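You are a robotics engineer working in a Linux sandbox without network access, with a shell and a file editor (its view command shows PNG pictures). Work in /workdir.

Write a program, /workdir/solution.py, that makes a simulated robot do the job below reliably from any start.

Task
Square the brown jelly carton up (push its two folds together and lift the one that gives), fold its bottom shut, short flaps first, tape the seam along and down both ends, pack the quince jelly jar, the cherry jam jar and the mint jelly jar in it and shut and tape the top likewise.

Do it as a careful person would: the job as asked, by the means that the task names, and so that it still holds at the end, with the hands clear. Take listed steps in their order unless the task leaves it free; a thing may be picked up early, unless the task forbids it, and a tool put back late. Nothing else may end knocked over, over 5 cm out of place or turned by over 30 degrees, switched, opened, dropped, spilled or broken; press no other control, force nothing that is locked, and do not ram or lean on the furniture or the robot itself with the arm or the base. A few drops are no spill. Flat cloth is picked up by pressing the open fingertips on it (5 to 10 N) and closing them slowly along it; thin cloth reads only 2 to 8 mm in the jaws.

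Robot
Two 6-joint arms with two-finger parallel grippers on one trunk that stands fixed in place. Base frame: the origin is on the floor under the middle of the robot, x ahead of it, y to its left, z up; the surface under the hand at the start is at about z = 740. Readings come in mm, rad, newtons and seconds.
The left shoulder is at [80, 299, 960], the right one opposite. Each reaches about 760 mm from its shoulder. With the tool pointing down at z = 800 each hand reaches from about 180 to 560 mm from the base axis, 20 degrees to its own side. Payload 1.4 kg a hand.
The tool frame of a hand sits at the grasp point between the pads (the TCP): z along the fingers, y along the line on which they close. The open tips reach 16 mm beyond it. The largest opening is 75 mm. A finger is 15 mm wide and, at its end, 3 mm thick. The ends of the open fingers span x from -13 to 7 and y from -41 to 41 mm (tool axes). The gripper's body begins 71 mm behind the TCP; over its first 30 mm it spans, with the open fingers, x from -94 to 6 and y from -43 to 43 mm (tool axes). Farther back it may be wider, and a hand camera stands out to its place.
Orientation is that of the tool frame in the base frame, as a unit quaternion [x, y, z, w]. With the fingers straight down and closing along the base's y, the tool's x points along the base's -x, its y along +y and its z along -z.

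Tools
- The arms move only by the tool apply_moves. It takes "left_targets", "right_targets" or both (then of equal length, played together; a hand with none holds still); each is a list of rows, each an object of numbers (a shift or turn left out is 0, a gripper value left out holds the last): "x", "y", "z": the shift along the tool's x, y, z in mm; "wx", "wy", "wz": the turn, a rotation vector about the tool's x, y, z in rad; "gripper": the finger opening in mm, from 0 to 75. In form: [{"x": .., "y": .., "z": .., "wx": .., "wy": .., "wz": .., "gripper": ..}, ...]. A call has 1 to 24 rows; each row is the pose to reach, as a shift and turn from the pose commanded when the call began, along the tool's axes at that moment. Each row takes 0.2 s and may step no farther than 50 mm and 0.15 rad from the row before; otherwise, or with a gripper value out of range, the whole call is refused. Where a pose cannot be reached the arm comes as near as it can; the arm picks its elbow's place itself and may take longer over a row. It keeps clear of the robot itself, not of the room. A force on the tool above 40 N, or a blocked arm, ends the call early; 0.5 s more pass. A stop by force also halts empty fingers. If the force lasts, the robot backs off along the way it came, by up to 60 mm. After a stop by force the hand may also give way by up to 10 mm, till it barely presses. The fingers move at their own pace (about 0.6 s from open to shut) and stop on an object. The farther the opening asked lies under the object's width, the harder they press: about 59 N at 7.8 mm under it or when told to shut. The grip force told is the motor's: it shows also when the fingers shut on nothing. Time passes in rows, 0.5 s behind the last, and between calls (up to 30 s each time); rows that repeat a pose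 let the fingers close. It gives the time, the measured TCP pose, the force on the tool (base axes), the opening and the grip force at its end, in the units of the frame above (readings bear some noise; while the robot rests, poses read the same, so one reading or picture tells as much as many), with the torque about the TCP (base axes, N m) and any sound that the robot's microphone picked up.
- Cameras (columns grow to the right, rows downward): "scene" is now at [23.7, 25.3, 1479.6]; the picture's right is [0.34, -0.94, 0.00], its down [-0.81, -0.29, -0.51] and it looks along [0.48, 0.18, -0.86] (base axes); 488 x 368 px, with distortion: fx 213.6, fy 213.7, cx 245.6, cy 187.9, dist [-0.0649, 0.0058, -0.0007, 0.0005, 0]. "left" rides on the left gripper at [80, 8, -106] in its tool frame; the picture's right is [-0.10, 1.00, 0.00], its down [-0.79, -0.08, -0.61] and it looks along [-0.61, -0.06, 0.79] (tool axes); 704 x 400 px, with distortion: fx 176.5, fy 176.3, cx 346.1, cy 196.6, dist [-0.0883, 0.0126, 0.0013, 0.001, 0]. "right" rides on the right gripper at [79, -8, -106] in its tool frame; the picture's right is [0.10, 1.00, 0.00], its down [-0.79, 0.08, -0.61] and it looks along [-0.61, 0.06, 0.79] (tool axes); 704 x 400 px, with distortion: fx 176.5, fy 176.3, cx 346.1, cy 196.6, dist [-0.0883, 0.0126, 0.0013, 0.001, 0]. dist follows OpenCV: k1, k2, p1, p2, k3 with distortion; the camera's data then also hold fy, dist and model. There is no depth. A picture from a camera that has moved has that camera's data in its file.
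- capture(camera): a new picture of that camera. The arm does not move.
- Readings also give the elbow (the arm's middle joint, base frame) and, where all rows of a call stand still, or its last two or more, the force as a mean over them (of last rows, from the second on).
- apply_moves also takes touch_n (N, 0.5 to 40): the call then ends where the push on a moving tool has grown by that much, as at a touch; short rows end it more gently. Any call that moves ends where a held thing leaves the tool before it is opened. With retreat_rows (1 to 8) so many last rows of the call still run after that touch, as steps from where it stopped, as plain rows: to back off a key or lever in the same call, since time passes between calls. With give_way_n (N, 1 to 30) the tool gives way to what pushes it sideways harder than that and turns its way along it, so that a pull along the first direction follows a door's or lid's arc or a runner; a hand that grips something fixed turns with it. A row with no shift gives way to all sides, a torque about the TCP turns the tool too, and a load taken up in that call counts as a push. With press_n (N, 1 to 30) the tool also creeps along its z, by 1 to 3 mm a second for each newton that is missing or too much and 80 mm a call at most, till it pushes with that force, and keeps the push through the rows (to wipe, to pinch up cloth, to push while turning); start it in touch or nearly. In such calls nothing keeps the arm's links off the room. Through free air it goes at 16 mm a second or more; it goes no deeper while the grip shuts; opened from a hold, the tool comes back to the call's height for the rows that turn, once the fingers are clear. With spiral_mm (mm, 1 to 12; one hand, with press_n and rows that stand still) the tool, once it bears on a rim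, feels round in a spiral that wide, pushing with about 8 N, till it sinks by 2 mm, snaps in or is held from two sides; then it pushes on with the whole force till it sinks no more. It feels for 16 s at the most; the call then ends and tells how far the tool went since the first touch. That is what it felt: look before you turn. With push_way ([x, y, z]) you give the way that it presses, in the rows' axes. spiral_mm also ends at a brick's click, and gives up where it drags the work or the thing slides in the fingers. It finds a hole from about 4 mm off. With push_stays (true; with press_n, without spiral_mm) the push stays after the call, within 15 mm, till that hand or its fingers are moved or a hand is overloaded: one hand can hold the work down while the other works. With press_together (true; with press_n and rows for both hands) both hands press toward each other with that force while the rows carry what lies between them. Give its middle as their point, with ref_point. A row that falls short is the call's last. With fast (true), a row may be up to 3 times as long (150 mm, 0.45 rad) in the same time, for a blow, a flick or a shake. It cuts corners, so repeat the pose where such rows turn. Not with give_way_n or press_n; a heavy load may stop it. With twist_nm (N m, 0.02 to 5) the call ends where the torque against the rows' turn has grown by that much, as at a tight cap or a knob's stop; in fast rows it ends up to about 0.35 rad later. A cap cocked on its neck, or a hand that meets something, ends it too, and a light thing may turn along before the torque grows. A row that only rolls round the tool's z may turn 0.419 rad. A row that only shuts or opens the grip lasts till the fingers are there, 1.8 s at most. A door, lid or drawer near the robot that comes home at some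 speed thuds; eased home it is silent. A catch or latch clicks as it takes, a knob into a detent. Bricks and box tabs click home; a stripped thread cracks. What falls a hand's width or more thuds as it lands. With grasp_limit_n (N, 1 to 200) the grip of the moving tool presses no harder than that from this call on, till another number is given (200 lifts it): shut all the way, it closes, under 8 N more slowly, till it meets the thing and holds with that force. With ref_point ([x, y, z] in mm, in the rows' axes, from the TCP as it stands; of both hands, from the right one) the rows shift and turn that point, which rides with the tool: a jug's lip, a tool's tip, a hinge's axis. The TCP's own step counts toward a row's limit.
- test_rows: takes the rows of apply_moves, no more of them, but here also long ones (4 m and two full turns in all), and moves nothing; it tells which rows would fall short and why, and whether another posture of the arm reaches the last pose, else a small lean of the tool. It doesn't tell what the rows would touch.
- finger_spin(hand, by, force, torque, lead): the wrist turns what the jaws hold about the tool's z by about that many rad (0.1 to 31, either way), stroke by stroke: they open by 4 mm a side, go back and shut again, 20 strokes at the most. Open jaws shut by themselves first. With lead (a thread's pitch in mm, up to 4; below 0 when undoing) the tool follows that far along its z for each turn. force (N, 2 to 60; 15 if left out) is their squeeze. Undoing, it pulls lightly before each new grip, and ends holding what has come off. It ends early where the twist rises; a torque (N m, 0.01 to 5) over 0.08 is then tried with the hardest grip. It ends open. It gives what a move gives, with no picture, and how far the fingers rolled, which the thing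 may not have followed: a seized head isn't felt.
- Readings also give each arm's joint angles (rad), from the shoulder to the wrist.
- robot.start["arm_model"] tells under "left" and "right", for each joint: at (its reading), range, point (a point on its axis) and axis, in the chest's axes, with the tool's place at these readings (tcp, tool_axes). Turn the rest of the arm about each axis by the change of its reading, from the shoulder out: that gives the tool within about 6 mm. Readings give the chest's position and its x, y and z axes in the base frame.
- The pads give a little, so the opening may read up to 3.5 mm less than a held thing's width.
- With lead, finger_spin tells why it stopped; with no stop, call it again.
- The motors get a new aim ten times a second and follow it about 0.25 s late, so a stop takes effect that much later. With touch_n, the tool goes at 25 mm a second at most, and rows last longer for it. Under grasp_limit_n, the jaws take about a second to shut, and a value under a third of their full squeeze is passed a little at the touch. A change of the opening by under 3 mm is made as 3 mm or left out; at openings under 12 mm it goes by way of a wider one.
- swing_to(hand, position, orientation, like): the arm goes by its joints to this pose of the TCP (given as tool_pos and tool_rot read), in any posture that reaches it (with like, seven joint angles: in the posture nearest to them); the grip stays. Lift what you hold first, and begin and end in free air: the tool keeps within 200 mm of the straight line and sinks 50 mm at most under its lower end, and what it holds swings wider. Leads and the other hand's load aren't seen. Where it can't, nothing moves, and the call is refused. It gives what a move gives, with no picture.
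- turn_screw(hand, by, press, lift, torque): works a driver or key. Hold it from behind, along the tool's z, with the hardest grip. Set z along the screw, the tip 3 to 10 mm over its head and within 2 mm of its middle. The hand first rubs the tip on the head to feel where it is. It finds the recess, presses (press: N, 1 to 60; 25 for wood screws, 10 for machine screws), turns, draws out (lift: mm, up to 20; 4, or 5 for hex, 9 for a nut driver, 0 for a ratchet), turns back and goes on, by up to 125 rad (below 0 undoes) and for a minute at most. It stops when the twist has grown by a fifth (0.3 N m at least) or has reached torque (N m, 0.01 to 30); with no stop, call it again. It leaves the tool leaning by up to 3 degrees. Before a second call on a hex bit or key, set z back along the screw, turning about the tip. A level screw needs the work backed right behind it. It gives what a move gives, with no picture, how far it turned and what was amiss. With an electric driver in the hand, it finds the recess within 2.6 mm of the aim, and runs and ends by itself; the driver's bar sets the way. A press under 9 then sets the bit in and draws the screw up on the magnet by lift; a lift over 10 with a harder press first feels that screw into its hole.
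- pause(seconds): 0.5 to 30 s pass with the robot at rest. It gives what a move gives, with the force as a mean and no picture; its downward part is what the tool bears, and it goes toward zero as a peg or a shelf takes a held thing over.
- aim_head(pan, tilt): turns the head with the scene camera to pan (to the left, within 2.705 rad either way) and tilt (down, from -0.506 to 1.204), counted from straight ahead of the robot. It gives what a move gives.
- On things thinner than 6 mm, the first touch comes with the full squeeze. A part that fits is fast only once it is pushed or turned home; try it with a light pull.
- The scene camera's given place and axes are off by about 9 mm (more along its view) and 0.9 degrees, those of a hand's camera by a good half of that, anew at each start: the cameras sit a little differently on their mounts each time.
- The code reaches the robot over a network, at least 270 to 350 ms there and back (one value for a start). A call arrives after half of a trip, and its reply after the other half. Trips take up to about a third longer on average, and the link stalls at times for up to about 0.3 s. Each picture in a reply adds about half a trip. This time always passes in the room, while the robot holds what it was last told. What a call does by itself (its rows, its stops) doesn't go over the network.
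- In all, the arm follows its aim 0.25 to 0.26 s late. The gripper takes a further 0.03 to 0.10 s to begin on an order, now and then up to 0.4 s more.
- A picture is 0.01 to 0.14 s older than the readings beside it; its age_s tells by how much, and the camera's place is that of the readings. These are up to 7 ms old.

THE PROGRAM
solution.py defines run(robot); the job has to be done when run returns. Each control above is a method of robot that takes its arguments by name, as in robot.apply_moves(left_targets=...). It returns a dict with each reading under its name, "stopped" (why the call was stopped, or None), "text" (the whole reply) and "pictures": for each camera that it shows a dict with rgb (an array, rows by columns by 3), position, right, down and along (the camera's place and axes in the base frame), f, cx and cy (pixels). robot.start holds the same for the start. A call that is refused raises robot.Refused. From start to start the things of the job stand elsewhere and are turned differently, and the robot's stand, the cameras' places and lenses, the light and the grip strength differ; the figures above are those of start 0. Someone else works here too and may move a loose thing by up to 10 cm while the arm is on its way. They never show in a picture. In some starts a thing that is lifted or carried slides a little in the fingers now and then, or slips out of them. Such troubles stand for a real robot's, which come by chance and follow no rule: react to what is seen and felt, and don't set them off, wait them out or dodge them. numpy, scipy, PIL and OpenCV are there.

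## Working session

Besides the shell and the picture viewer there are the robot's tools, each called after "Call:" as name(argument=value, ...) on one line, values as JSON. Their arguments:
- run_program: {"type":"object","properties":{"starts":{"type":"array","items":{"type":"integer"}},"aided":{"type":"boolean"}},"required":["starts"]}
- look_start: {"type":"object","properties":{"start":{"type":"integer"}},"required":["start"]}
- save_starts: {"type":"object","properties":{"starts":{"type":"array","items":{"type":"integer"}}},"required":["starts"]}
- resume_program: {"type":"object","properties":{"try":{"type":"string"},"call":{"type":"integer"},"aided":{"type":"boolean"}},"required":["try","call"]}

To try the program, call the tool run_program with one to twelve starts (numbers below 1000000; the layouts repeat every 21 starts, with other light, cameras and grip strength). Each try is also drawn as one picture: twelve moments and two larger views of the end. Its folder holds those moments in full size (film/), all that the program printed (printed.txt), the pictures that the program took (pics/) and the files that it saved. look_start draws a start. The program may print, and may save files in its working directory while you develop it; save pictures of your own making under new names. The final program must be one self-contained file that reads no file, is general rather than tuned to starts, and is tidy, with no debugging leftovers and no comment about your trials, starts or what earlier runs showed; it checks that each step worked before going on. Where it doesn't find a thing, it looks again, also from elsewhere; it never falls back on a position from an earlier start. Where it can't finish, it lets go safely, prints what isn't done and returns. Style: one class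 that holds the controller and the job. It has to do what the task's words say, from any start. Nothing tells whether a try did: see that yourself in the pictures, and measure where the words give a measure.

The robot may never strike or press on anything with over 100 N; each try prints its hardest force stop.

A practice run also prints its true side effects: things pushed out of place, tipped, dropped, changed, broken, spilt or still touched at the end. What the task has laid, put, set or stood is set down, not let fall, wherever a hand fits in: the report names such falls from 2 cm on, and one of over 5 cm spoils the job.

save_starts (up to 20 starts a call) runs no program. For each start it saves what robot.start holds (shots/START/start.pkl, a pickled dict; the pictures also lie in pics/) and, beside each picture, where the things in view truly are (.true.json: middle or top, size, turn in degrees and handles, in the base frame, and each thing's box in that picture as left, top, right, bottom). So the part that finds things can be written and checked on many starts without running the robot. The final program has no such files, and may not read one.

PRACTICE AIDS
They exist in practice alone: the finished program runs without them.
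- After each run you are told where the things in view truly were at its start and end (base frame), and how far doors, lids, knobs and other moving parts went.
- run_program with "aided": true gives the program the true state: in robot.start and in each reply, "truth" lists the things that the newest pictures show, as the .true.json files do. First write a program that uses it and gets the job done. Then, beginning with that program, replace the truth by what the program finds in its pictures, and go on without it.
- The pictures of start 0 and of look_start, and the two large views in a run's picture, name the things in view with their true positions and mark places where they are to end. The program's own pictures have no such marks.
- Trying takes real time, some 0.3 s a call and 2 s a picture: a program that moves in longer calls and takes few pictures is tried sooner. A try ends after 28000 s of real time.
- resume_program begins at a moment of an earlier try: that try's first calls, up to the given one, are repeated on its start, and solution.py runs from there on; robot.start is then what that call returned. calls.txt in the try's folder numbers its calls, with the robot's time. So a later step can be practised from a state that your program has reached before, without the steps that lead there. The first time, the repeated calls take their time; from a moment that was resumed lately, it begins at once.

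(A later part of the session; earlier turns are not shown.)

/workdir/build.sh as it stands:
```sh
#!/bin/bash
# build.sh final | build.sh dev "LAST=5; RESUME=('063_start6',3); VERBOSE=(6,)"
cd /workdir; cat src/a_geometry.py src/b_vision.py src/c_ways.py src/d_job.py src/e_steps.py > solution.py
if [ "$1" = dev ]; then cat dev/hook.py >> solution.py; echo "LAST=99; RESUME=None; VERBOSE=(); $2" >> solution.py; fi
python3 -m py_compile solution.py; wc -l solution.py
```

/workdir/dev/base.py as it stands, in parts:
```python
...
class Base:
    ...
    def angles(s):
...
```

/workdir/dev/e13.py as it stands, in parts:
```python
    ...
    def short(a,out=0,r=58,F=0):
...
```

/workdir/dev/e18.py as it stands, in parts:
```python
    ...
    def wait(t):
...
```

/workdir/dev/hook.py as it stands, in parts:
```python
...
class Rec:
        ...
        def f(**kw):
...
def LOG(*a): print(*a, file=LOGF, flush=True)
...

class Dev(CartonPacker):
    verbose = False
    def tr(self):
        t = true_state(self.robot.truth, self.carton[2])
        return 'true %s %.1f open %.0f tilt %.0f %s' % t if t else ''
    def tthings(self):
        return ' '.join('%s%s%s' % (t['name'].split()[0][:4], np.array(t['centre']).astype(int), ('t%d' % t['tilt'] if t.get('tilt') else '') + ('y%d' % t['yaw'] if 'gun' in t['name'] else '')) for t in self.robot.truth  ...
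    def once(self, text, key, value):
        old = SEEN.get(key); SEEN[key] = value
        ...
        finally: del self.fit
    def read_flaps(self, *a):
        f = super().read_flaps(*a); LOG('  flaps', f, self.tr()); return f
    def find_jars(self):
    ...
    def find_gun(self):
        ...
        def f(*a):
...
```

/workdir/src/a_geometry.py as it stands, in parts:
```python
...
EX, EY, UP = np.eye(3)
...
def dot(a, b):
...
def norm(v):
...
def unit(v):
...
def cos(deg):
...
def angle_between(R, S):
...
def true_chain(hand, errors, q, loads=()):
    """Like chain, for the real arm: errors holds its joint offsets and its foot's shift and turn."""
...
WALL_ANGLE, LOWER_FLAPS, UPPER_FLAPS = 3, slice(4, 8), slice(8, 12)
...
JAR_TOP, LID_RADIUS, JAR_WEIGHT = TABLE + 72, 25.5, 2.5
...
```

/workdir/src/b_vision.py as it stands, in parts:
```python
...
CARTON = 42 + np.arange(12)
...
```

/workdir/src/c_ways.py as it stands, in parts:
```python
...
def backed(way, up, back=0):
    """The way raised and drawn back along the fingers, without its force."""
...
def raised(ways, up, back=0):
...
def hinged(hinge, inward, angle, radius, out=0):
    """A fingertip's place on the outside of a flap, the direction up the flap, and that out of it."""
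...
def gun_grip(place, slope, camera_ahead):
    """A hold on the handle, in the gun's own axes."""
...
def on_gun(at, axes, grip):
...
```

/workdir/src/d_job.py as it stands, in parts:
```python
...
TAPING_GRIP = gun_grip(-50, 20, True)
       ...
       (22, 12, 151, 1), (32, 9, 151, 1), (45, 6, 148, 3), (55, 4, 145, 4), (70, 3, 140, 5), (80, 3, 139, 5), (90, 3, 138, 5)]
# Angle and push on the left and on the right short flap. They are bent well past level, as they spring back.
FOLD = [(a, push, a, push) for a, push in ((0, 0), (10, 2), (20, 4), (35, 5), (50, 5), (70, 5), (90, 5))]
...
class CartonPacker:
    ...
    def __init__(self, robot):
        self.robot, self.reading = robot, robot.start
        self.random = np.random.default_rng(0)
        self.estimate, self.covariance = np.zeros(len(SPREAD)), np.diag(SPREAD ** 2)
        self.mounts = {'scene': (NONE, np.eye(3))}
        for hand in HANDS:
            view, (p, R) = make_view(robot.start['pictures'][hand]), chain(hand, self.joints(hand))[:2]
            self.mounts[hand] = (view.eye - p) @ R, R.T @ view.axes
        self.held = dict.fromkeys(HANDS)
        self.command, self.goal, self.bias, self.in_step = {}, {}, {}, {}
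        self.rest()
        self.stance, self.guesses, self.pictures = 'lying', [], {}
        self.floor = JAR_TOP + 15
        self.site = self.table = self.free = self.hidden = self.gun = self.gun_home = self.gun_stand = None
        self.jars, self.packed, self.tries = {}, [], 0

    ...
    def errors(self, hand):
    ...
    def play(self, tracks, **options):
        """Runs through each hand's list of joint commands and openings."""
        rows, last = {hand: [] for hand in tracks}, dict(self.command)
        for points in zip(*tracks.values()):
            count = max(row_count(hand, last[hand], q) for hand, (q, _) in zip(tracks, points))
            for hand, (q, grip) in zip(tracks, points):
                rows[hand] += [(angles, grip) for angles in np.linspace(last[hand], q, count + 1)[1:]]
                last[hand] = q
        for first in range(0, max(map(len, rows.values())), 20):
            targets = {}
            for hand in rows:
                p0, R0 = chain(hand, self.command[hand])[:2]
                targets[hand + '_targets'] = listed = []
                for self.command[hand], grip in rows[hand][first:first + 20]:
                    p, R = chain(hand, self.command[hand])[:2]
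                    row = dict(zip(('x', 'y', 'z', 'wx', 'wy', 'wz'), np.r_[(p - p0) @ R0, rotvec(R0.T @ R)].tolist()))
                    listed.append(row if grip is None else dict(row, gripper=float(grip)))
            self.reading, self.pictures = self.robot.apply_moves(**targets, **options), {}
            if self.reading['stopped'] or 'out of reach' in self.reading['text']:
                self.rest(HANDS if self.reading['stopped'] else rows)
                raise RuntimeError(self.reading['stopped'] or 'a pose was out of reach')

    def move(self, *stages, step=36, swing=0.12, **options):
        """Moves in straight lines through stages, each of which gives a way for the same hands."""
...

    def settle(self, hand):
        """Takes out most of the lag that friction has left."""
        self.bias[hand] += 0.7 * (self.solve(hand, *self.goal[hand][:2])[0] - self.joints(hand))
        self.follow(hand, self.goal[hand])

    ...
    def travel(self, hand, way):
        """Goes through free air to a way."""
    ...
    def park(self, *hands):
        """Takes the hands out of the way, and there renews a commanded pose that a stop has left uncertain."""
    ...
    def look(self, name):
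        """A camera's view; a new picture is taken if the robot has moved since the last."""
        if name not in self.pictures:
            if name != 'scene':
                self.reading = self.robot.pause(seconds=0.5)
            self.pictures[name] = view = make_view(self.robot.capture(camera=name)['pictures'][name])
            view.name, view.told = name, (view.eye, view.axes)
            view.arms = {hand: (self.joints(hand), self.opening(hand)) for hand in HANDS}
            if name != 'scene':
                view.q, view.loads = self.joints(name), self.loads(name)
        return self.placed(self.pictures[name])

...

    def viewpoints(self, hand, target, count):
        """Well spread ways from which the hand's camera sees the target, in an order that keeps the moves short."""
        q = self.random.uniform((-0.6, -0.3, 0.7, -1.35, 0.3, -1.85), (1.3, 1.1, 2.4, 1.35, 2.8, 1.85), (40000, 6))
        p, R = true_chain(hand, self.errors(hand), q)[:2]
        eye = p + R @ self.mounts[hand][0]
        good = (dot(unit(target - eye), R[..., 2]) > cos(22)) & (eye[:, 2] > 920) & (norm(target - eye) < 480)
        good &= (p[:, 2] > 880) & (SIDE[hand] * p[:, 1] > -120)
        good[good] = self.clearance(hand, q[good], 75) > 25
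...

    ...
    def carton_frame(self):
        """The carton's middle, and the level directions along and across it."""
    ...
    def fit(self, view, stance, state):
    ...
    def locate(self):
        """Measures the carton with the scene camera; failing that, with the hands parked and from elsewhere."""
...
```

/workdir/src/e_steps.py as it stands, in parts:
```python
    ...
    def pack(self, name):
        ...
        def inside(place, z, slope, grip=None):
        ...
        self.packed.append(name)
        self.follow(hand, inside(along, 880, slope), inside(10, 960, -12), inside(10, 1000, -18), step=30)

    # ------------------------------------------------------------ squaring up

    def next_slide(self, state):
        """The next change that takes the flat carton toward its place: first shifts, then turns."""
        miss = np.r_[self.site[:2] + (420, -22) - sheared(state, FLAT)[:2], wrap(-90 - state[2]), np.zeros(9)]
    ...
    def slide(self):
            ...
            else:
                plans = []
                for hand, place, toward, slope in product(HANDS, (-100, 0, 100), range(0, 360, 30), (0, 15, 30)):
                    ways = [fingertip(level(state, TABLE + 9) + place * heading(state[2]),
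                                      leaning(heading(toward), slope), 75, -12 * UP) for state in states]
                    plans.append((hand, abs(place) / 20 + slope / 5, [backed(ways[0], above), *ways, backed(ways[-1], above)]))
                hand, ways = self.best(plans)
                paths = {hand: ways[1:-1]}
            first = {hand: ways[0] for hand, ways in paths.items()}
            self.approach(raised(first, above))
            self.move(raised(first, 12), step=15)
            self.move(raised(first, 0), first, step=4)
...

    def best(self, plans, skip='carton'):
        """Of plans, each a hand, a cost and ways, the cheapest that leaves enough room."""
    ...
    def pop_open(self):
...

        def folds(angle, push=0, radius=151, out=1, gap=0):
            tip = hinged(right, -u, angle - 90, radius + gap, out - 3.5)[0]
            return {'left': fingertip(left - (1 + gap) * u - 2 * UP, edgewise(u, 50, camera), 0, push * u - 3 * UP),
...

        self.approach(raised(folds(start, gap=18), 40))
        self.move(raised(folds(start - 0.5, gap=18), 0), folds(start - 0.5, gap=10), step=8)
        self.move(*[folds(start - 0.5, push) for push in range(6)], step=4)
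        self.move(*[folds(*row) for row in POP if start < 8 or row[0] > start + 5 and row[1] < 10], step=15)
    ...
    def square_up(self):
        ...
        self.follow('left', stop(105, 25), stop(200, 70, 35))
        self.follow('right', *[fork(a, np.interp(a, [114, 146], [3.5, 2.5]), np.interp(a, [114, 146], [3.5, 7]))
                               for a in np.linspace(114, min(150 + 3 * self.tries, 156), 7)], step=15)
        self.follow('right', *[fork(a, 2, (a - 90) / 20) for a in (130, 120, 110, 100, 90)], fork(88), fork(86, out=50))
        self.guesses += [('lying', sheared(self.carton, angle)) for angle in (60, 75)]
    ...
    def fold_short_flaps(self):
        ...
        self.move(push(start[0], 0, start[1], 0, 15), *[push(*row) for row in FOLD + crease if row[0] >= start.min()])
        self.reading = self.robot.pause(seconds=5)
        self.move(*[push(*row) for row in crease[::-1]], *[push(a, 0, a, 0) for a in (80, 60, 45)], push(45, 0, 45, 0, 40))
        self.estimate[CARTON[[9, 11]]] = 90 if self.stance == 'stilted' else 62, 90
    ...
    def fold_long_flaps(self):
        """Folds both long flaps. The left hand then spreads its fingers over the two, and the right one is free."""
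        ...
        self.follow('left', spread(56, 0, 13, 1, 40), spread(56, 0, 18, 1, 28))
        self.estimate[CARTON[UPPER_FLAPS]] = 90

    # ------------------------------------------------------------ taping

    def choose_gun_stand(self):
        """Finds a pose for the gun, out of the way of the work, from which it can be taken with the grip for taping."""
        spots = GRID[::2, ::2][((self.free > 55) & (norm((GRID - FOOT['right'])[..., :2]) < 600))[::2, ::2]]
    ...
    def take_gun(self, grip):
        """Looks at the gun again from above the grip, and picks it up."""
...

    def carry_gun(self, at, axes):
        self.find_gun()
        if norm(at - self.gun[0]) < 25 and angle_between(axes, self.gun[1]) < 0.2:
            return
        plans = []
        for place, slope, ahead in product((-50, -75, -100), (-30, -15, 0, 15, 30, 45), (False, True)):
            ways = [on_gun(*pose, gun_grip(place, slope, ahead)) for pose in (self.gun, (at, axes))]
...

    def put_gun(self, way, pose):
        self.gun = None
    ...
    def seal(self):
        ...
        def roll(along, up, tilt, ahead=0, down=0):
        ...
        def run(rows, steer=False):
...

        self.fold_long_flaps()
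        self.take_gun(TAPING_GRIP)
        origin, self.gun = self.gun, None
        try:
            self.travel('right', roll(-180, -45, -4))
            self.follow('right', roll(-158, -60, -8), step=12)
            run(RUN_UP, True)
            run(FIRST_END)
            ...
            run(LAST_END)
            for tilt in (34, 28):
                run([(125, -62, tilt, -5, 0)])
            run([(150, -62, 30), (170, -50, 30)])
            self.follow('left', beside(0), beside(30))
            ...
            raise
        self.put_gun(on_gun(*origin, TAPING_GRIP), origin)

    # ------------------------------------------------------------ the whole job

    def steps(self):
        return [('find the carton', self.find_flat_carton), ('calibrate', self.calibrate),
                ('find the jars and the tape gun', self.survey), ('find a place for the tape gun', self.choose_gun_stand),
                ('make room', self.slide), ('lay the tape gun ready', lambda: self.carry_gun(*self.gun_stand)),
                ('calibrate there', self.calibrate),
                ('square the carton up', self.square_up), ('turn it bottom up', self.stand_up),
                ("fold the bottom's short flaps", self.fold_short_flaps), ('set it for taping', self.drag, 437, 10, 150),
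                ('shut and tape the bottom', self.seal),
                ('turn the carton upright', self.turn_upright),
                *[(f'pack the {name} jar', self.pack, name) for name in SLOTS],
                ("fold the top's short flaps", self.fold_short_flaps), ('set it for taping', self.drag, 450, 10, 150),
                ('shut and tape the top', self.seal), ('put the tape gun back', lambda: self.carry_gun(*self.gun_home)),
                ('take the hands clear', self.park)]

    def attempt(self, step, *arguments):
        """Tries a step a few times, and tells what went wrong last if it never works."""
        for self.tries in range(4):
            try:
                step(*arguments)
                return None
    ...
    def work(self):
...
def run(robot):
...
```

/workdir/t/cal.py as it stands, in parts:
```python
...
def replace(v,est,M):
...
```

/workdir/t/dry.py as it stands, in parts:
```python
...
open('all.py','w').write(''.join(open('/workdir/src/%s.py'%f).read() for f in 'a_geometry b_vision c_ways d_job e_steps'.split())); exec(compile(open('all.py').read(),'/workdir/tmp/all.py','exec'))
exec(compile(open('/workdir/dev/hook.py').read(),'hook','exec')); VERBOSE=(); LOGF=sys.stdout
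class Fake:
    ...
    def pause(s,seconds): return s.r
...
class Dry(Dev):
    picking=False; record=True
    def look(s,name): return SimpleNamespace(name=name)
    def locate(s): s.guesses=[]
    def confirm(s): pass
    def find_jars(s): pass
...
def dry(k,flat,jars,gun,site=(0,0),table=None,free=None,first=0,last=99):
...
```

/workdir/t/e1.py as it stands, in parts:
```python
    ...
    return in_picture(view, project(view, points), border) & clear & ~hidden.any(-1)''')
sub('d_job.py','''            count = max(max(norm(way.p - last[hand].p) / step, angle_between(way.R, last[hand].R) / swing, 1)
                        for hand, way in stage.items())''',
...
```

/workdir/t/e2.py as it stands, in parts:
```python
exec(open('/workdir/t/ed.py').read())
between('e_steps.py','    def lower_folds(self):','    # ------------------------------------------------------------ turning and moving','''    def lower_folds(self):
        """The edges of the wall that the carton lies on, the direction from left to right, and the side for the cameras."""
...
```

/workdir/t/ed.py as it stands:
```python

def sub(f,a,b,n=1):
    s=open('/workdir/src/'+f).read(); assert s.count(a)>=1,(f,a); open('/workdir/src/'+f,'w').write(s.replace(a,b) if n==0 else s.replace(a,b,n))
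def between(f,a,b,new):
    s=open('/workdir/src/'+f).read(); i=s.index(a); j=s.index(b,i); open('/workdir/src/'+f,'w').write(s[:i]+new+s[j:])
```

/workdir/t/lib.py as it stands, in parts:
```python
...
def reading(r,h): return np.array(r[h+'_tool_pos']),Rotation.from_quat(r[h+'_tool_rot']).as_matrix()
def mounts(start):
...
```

View /workdir/tmp/m.png

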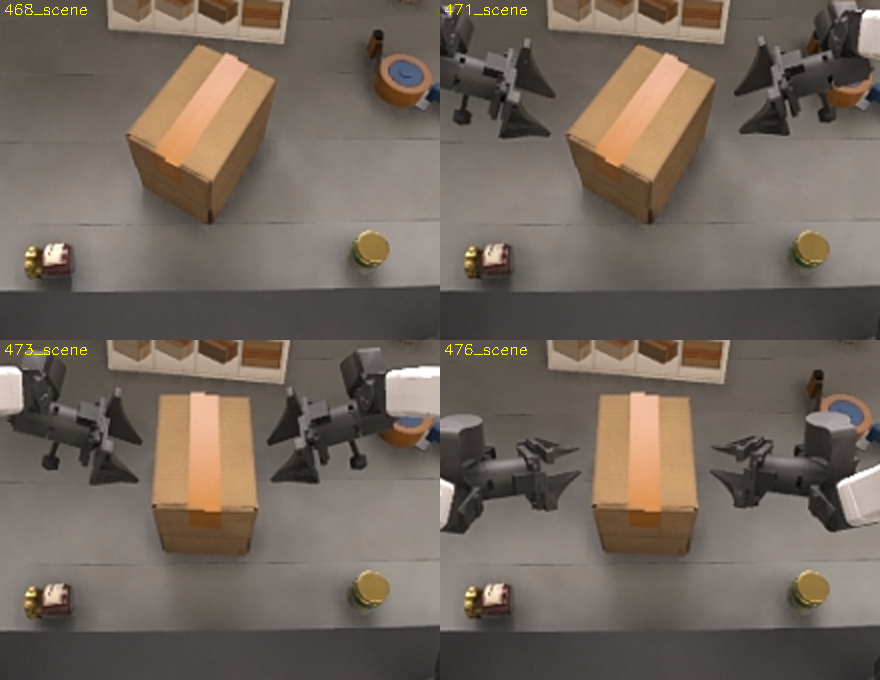

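```bash
cd /workdir && cat > t/e3.py <<'E'
exec(open('/workdir/t/ed.py').read())
sub('e_steps.py','''            tip = hinged(right, -u, angle - 90, radius + gap, out - 3.5)[0]''','''            tip = hinged(right, -u, angle - 90, radius + gap, out - 3.5 - (0, 2, -2, 4, 1)[self.tries])[0]''')
sub('e_steps.py','def folds(angle, push=0, radius=151, out=1, gap=0):','def folds(angle, push=0, radius=151, out=-0.5, gap=0):')
sub('e_steps.py','''        self.move(raised(folds(start - 0.5, gap=18), 0), folds(start - 0.5, gap=10), step=8)
        self.move(*[folds(start - 0.5, push) for push in range(6)], step=4)''','''        self.move(raised(folds(start, gap=18), 0), folds(start, gap=10), step=8)
        self.move(*[folds(start, push) for push in range(6)], step=4)''')
sub('e_steps.py','''np.interp(a, [114, 146], [3.5, 2.5]), np.interp(a, [114, 146], [3.5, 7]))
                               for a in np.linspace(114, min(150 + 3 * self.tries, 156), 7)], step=15)
''','''np.interp(a, [114, 140], [3.5, 2.5]), np.interp(a, [114, 140], [3.5, 6]))
                               for a in np.linspace(114, 142, 6)], step=15)
        self.wait(4 + 4 * self.tries)
''')
sub('e_steps.py','        self.reading = self.robot.pause(seconds=5)\n','        self.wait(5 + 3 * self.tries)\n')
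between('d_job.py','POP = [','# Angle and push on the left','''POP = [(6, 10), (6, 22), (8, 22), (10, 21), (15, 17), (22, 12), (32, 9), (45, 6, 148, 3), (55, 4, 145, 4), (70, 3, 140, 5),
       (80, 3, 139, 5), (90, 3, 138, 5)]
''')
sub('d_job.py','''    def settle(self, hand):''','''    def wait(self, seconds):
        self.reading = self.robot.pause(seconds=seconds)

    def settle(self, hand):''')
sub('d_job.py','                self.reading = self.robot.pause(seconds=0.5)\n','                self.wait(0.5)\n')
sub('d_job.py','''            if self.reading['stopped'] or 'out of reach' in self.reading['text']:''','''            self.snapped |= 'snap' in self.reading['text']
            if self.reading['stopped'] or 'out of reach' in self.reading['text']:''')
sub('d_job.py','self.jars, self.packed, self.tries = {}, [], 0','self.jars, self.packed, self.tries, self.snapped = {}, [], 0, False')
between('d_job.py','    def viewpoints(self','        good &= (p[:, 2] > 880)','''    def viewpoints(self, hand, target, count, direction=None):
        """Well spread ways from which the hand's camera sees the target, in an order that keeps the moves short."""
        q = self.random.uniform((-0.6, -0.3, 0.7, -1.35, 0.3, -1.85), (1.3, 1.1, 2.4, 1.35, 2.8, 1.85), (60000, 6))
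        p, R = true_chain(hand, self.errors(hand), q)[:2]
        eye = p + R @ self.mounts[hand][0]
        rays = unit(target - eye)
        good = (dot(rays, R[..., 2]) > cos(22 if direction is None else 50)) & (eye[:, 2] > 920) & (norm(target - eye) < 480)
        if direction is not None:
            good &= (np.abs(dot(rays, R[..., 0]) + 0.1) < 0.25) & (rays @ direction > 0.45)
''')
between('e_steps.py','    def carry_gun(self','        plans = []\n        for place, slope, ahead','''    def carry_gun(self, at, axes):
        for _ in range(3):
            self.find_gun()
            if norm(at - self.gun[0]) < 25 and angle_between(axes, self.gun[1]) < 0.2:
                return
''')
between('e_steps.py','        plans = []\n        for place, slope, ahead','    def put_gun','''            plans = []
            for place, slope, ahead in product((-50, -75, -100), (-30, -15, 0, 15, 30, 45), (False, True)):
                ways = [on_gun(*pose, gun_grip(place, slope, ahead)) for pose in (self.gun, (at, axes))]
                plans.append(('right', abs(slope) / 5 - place / 10, ways + [backed(way, 35, 65) for way in ways]))
            start, end = self.best(plans, 'gun')[1][:2]
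            self.take_gun(start._replace(p=(start.p - self.gun[0]) @ self.gun[1], R=self.gun[1].T @ start.R))
            self.put_gun(end, (at, axes))
        raise RuntimeError('the tape gun does not stay where it is laid')

''')
sub('e_steps.py','''        self.fold_long_flaps()
        self.take_gun(TAPING_GRIP)
        origin, self.gun = self.gun, None
        try:
            self.travel('right', roll(-180, -45, -4))
''','''        self.fold_long_flaps()
        self.take_gun(TAPING_GRIP)
        origin, self.gun, self.snapped = self.gun, None, False
        try:
            self.travel('right', roll(-180, -45, -4))
            self.check_gun_grip()
''')
sub('e_steps.py','''            for tilt in (34, 28):
                run([(125, -62, tilt, -5, 0)])
''','''            for tilt in (34, 28, 22):
                if tilt > 30 or not self.snapped:
                    run([(125, -62, tilt, -5, 0)])
''')
sub('e_steps.py','''        self.put_gun(on_gun(*origin, TAPING_GRIP), origin)
''','''        self.put_gun(on_gun(*origin, TAPING_GRIP), origin)
        self.check_tape()

    def check_gun_grip(self):
        """Makes sure that the gun has not slid in the fingers."""
        view = self.look('right')
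        p, R = true_chain('right', self.errors('right'), view.q, view.loads)[:2]
        axes = R @ TAPING_GRIP.R.T
        if norm(hub_shift(view, p - axes @ TAPING_GRIP.p, axes)) > 99:
            raise RuntimeError('the tape gun has slid in the fingers')

    def check_tape(self):
        """Looks whether the tape lies along the seam and down both ends."""
        self.locate()
        middle, d, i = self.carton_frame()
        top, view = middle + 53 * UP, self.look('scene')
        shares = [taped(view, top, d, i, (-100, 100)), taped(view, top + 113 * d, -UP, i, (12, 36))]
        self.travel('right', next(self.viewpoints('right', top - 113 * d - 25 * UP, 1, d)))
        shares.append(taped(self.look('right'), top - 113 * d, -UP, i, (12, 36)))
        self.park()
        if np.any(np.array(shares) < -1):
            raise RuntimeError('the tape does not hold')
''')
sub('e_steps.py','''        self.estimate[CARTON[UPPER_FLAPS]] = 90

''','''        self.estimate[CARTON[UPPER_FLAPS]] = 90
        angles, self.estimate[CARTON[UPPER_FLAPS]] = self.read_flaps((0, 2), 30, 100), 90
        if angles.min() < 0:
            raise RuntimeError('a long flap springs back')

''')
sub('e_steps.py','''inside(10, 960, -12), inside(10, 1000, -18), step=30)
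''','''inside(10, 960, -12), inside(10, 1000, -18), step=30)
        self.check_packed(hand, inside(along, JAR_TOP, 0).p)

    def check_packed(self, hand, at):
        return [[(jar.at - at, jar.score) for jar in find_jars(self.look(camera), at, 60)] for camera in (hand, 'scene')]
''')
sub('e_steps.py','for self.tries in range(4):','for self.tries in range(5):')
s=open('/workdir/dev/hook.py').read()
s=s.replace("    def read_flaps(self, *a):","""    def check_packed(self, *a):
        LOG('  packed', super().check_packed(*a), self.tthings())
    def read_flaps(self, *a):""")
s=s.replace("class Dev(CartonPacker):","""def logging(f):
    def g(*a):
        r = f(*a); LOG('  ' + f.__name__, r); return r
    return g


taped, hub_shift = logging(taped), logging(hub_shift)


class Dev(CartonPacker):
    snapped = False""")
open('/workdir/dev/hook.py','w').write(s)
E
python3 t/e3.py && sed -n 50,80p t/dry.py
```

```text
        r=CartonPacker.attempt(s,s.logged(step),*a)
        if s.index==3: print('stand',s.gun_stand and (s.gun_stand[0],bearing(s.gun_stand[1][:,0]).round()))
        if s.near[0]<5 or not QUIET: print('== %d %s %.0fs cpu %.1f'%(s.index,name,s.reading['clock']-t,time.process_time()-c),s.near if s.near[0]<15 else '')
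        return r
RECORD=(7,8,9,10,11,13,17,18); QUIET=False
def dry(k,flat,jars,gun,site=(0,0),table=None,free=None,first=0,last=99):
    F=Fake(k); J=F.job=Dry(F)
    J.estimate[CARTON]=np.r_[flat,2,np.zeros(8)]; J.jars={n:level(p,JAR_TOP) for n,p in jars.items()}; J.gun=J.gun_home=(level(gun,GUN_HEIGHT),lying_axes(gun[2]))
    J.site=vec(*site,0); J.hidden=np.zeros(GRID.shape[:2],bool); J.floor=TABLE
    x,y,_=np.moveaxis(GRID,-1,0); J.table=np.clip(np.min([x-180,950-x,700-abs(y)],0),0,None) if table is None else table; J.free=J.table if free is None else free
    globals()['find_jars']=lambda v,m,h:[SimpleNamespace(at=a) for a in J.jars.values()]
    globals()['find_gun']=lambda v,m,h:[SimpleNamespace(at=J.gun[0],axes=J.gun[1])]
    J.work(first,last); return J
if __name__=='__main__':
    J=dry(6,(460,-47,-104),dict(quince=(517,249),cherry=(635,-6),mint=(336,-267)),(539,-406,10))
    print(J.reading['clock']); pickle.dump(LOW,open('low.pkl','wb'))
```

```bash
cd /workdir && python3 - <<'E'
s=open('t/dry.py').read()
s=s.replace("    def look(s,name): return SimpleNamespace(name=name)","    def look(s,name): return SimpleNamespace(name=name)\n    def fit(s,v,stance,state): return 1,stance,state\n    def check_gun_grip(s): pass")
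s=s.replace("    J.work(first,last)","    globals()['taped']=lambda *a:1\n    J.work(first,last)").replace("RECORD=(7,8,9,10,11,13,17,18)","RECORD=(7,8,9,10,12,16,17)")
open('t/dry.py','w').write(s)
E
timeout 500 python3 t/dry.py | grep -v "pick\|width\|release\|packed\|fit" | cut -c1-200
```

```text
stand (array([ 460., -520.,  769.]), np.float64(30.0))
== 3 find a place for the tape gun 0s cpu 0.3 
== 4 make room 87s cpu 1.8 
== 5 lay the tape gun ready 19s cpu 0.2 
== 7 square the carton up 32s cpu 1.7 
== 8 turn it bottom up 30s cpu 0.7 
== 9 fold the bottom's short flaps 21s cpu 0.2 
== 10 set it for taping 18s cpu 0.3 
  route right 3 0.8s [ 428.8 -562.3  805.3]
== 11 shut and tape the bottom 150s cpu 2.0 
== 12 turn the carton upright 55s cpu 1.3 Traceback (most recent call last):
  File "/workdir/t/dry.py", line 67, in <module>
    J=dry(6,(460,-47,-104),dict(quince=(517,249),cherry=(635,-6),mint=(336,-267)),(539,-406,10))
  File "/workdir/t/dry.py", line 65, in dry
    J.work(first,last); return J
    ~~~~~~^^^^^^^^^^^^
  File "hook", line 116, in work
  File "/workdir/tmp/all.py", line 1804, in work
    trouble = self.attempt(*step)
  File "/workdir/t/dry.py", line 52, in attempt
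    r=CartonPacker.attempt(s,s.logged(step),*a)
  File "/workdir/tmp/all.py", line 1791, in attempt
    step(*arguments)
    ~~~~^^^^^^^^^^^^
  File "hook", line 127, in f
  File "/workdir/tmp/all.py", line 1338, in pack
    self.check_packed(hand, inside(along, JAR_TOP, 0).p)
    ~~~~~~~~~~~~~~~~~^^^^^^^^^^^^^^^^^^^^^^^^^^^^^^^^^^^
  File "hook", line 82, in check_packed
  File "/workdir/tmp/all.py", line 1341, in check_packed
    return [[(jar.at - at, jar.score) for jar in find_jars(self.look(camera), at, 60)] for camera in (hand, 'scene')]
                           ^^^^^^^^^
AttributeError: 'types.SimpleNamespace' object has no attribute 'score'
```

```bash
cd /workdir && sed -i 's/SimpleNamespace(at=a) for a/SimpleNamespace(at=a,score=1) for a/' t/dry.py && timeout 500 python3 t/dry.py | grep -v "pick\|width\|release\|packed\|fit" | cut -c1-200 | tail -12; ./build.sh dev "VERBOSE=(7,9,11,16,18)"
```

```text
== 11 shut and tape the bottom 150s cpu 2.0 
== 12 turn the carton upright 55s cpu 1.3 
== 13 pack the quince jar 25s cpu 0.2 
== 14 pack the cherry jar 27s cpu 0.2 
== 15 pack the mint jar 29s cpu 0.2 
== 16 fold the top's short flaps 45s cpu 0.5 
== 17 set it for taping 17s cpu 0.2 
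  route right 3 0.7s [ 428.8 -562.3  805.3]
== 18 shut and tape the top 171s cpu 2.1 
== 19 put the tape gun back 19s cpu 0.2 
== 20 take the hands clear 0s cpu 0.0 
750.2999999999994
1960 solution.py
```

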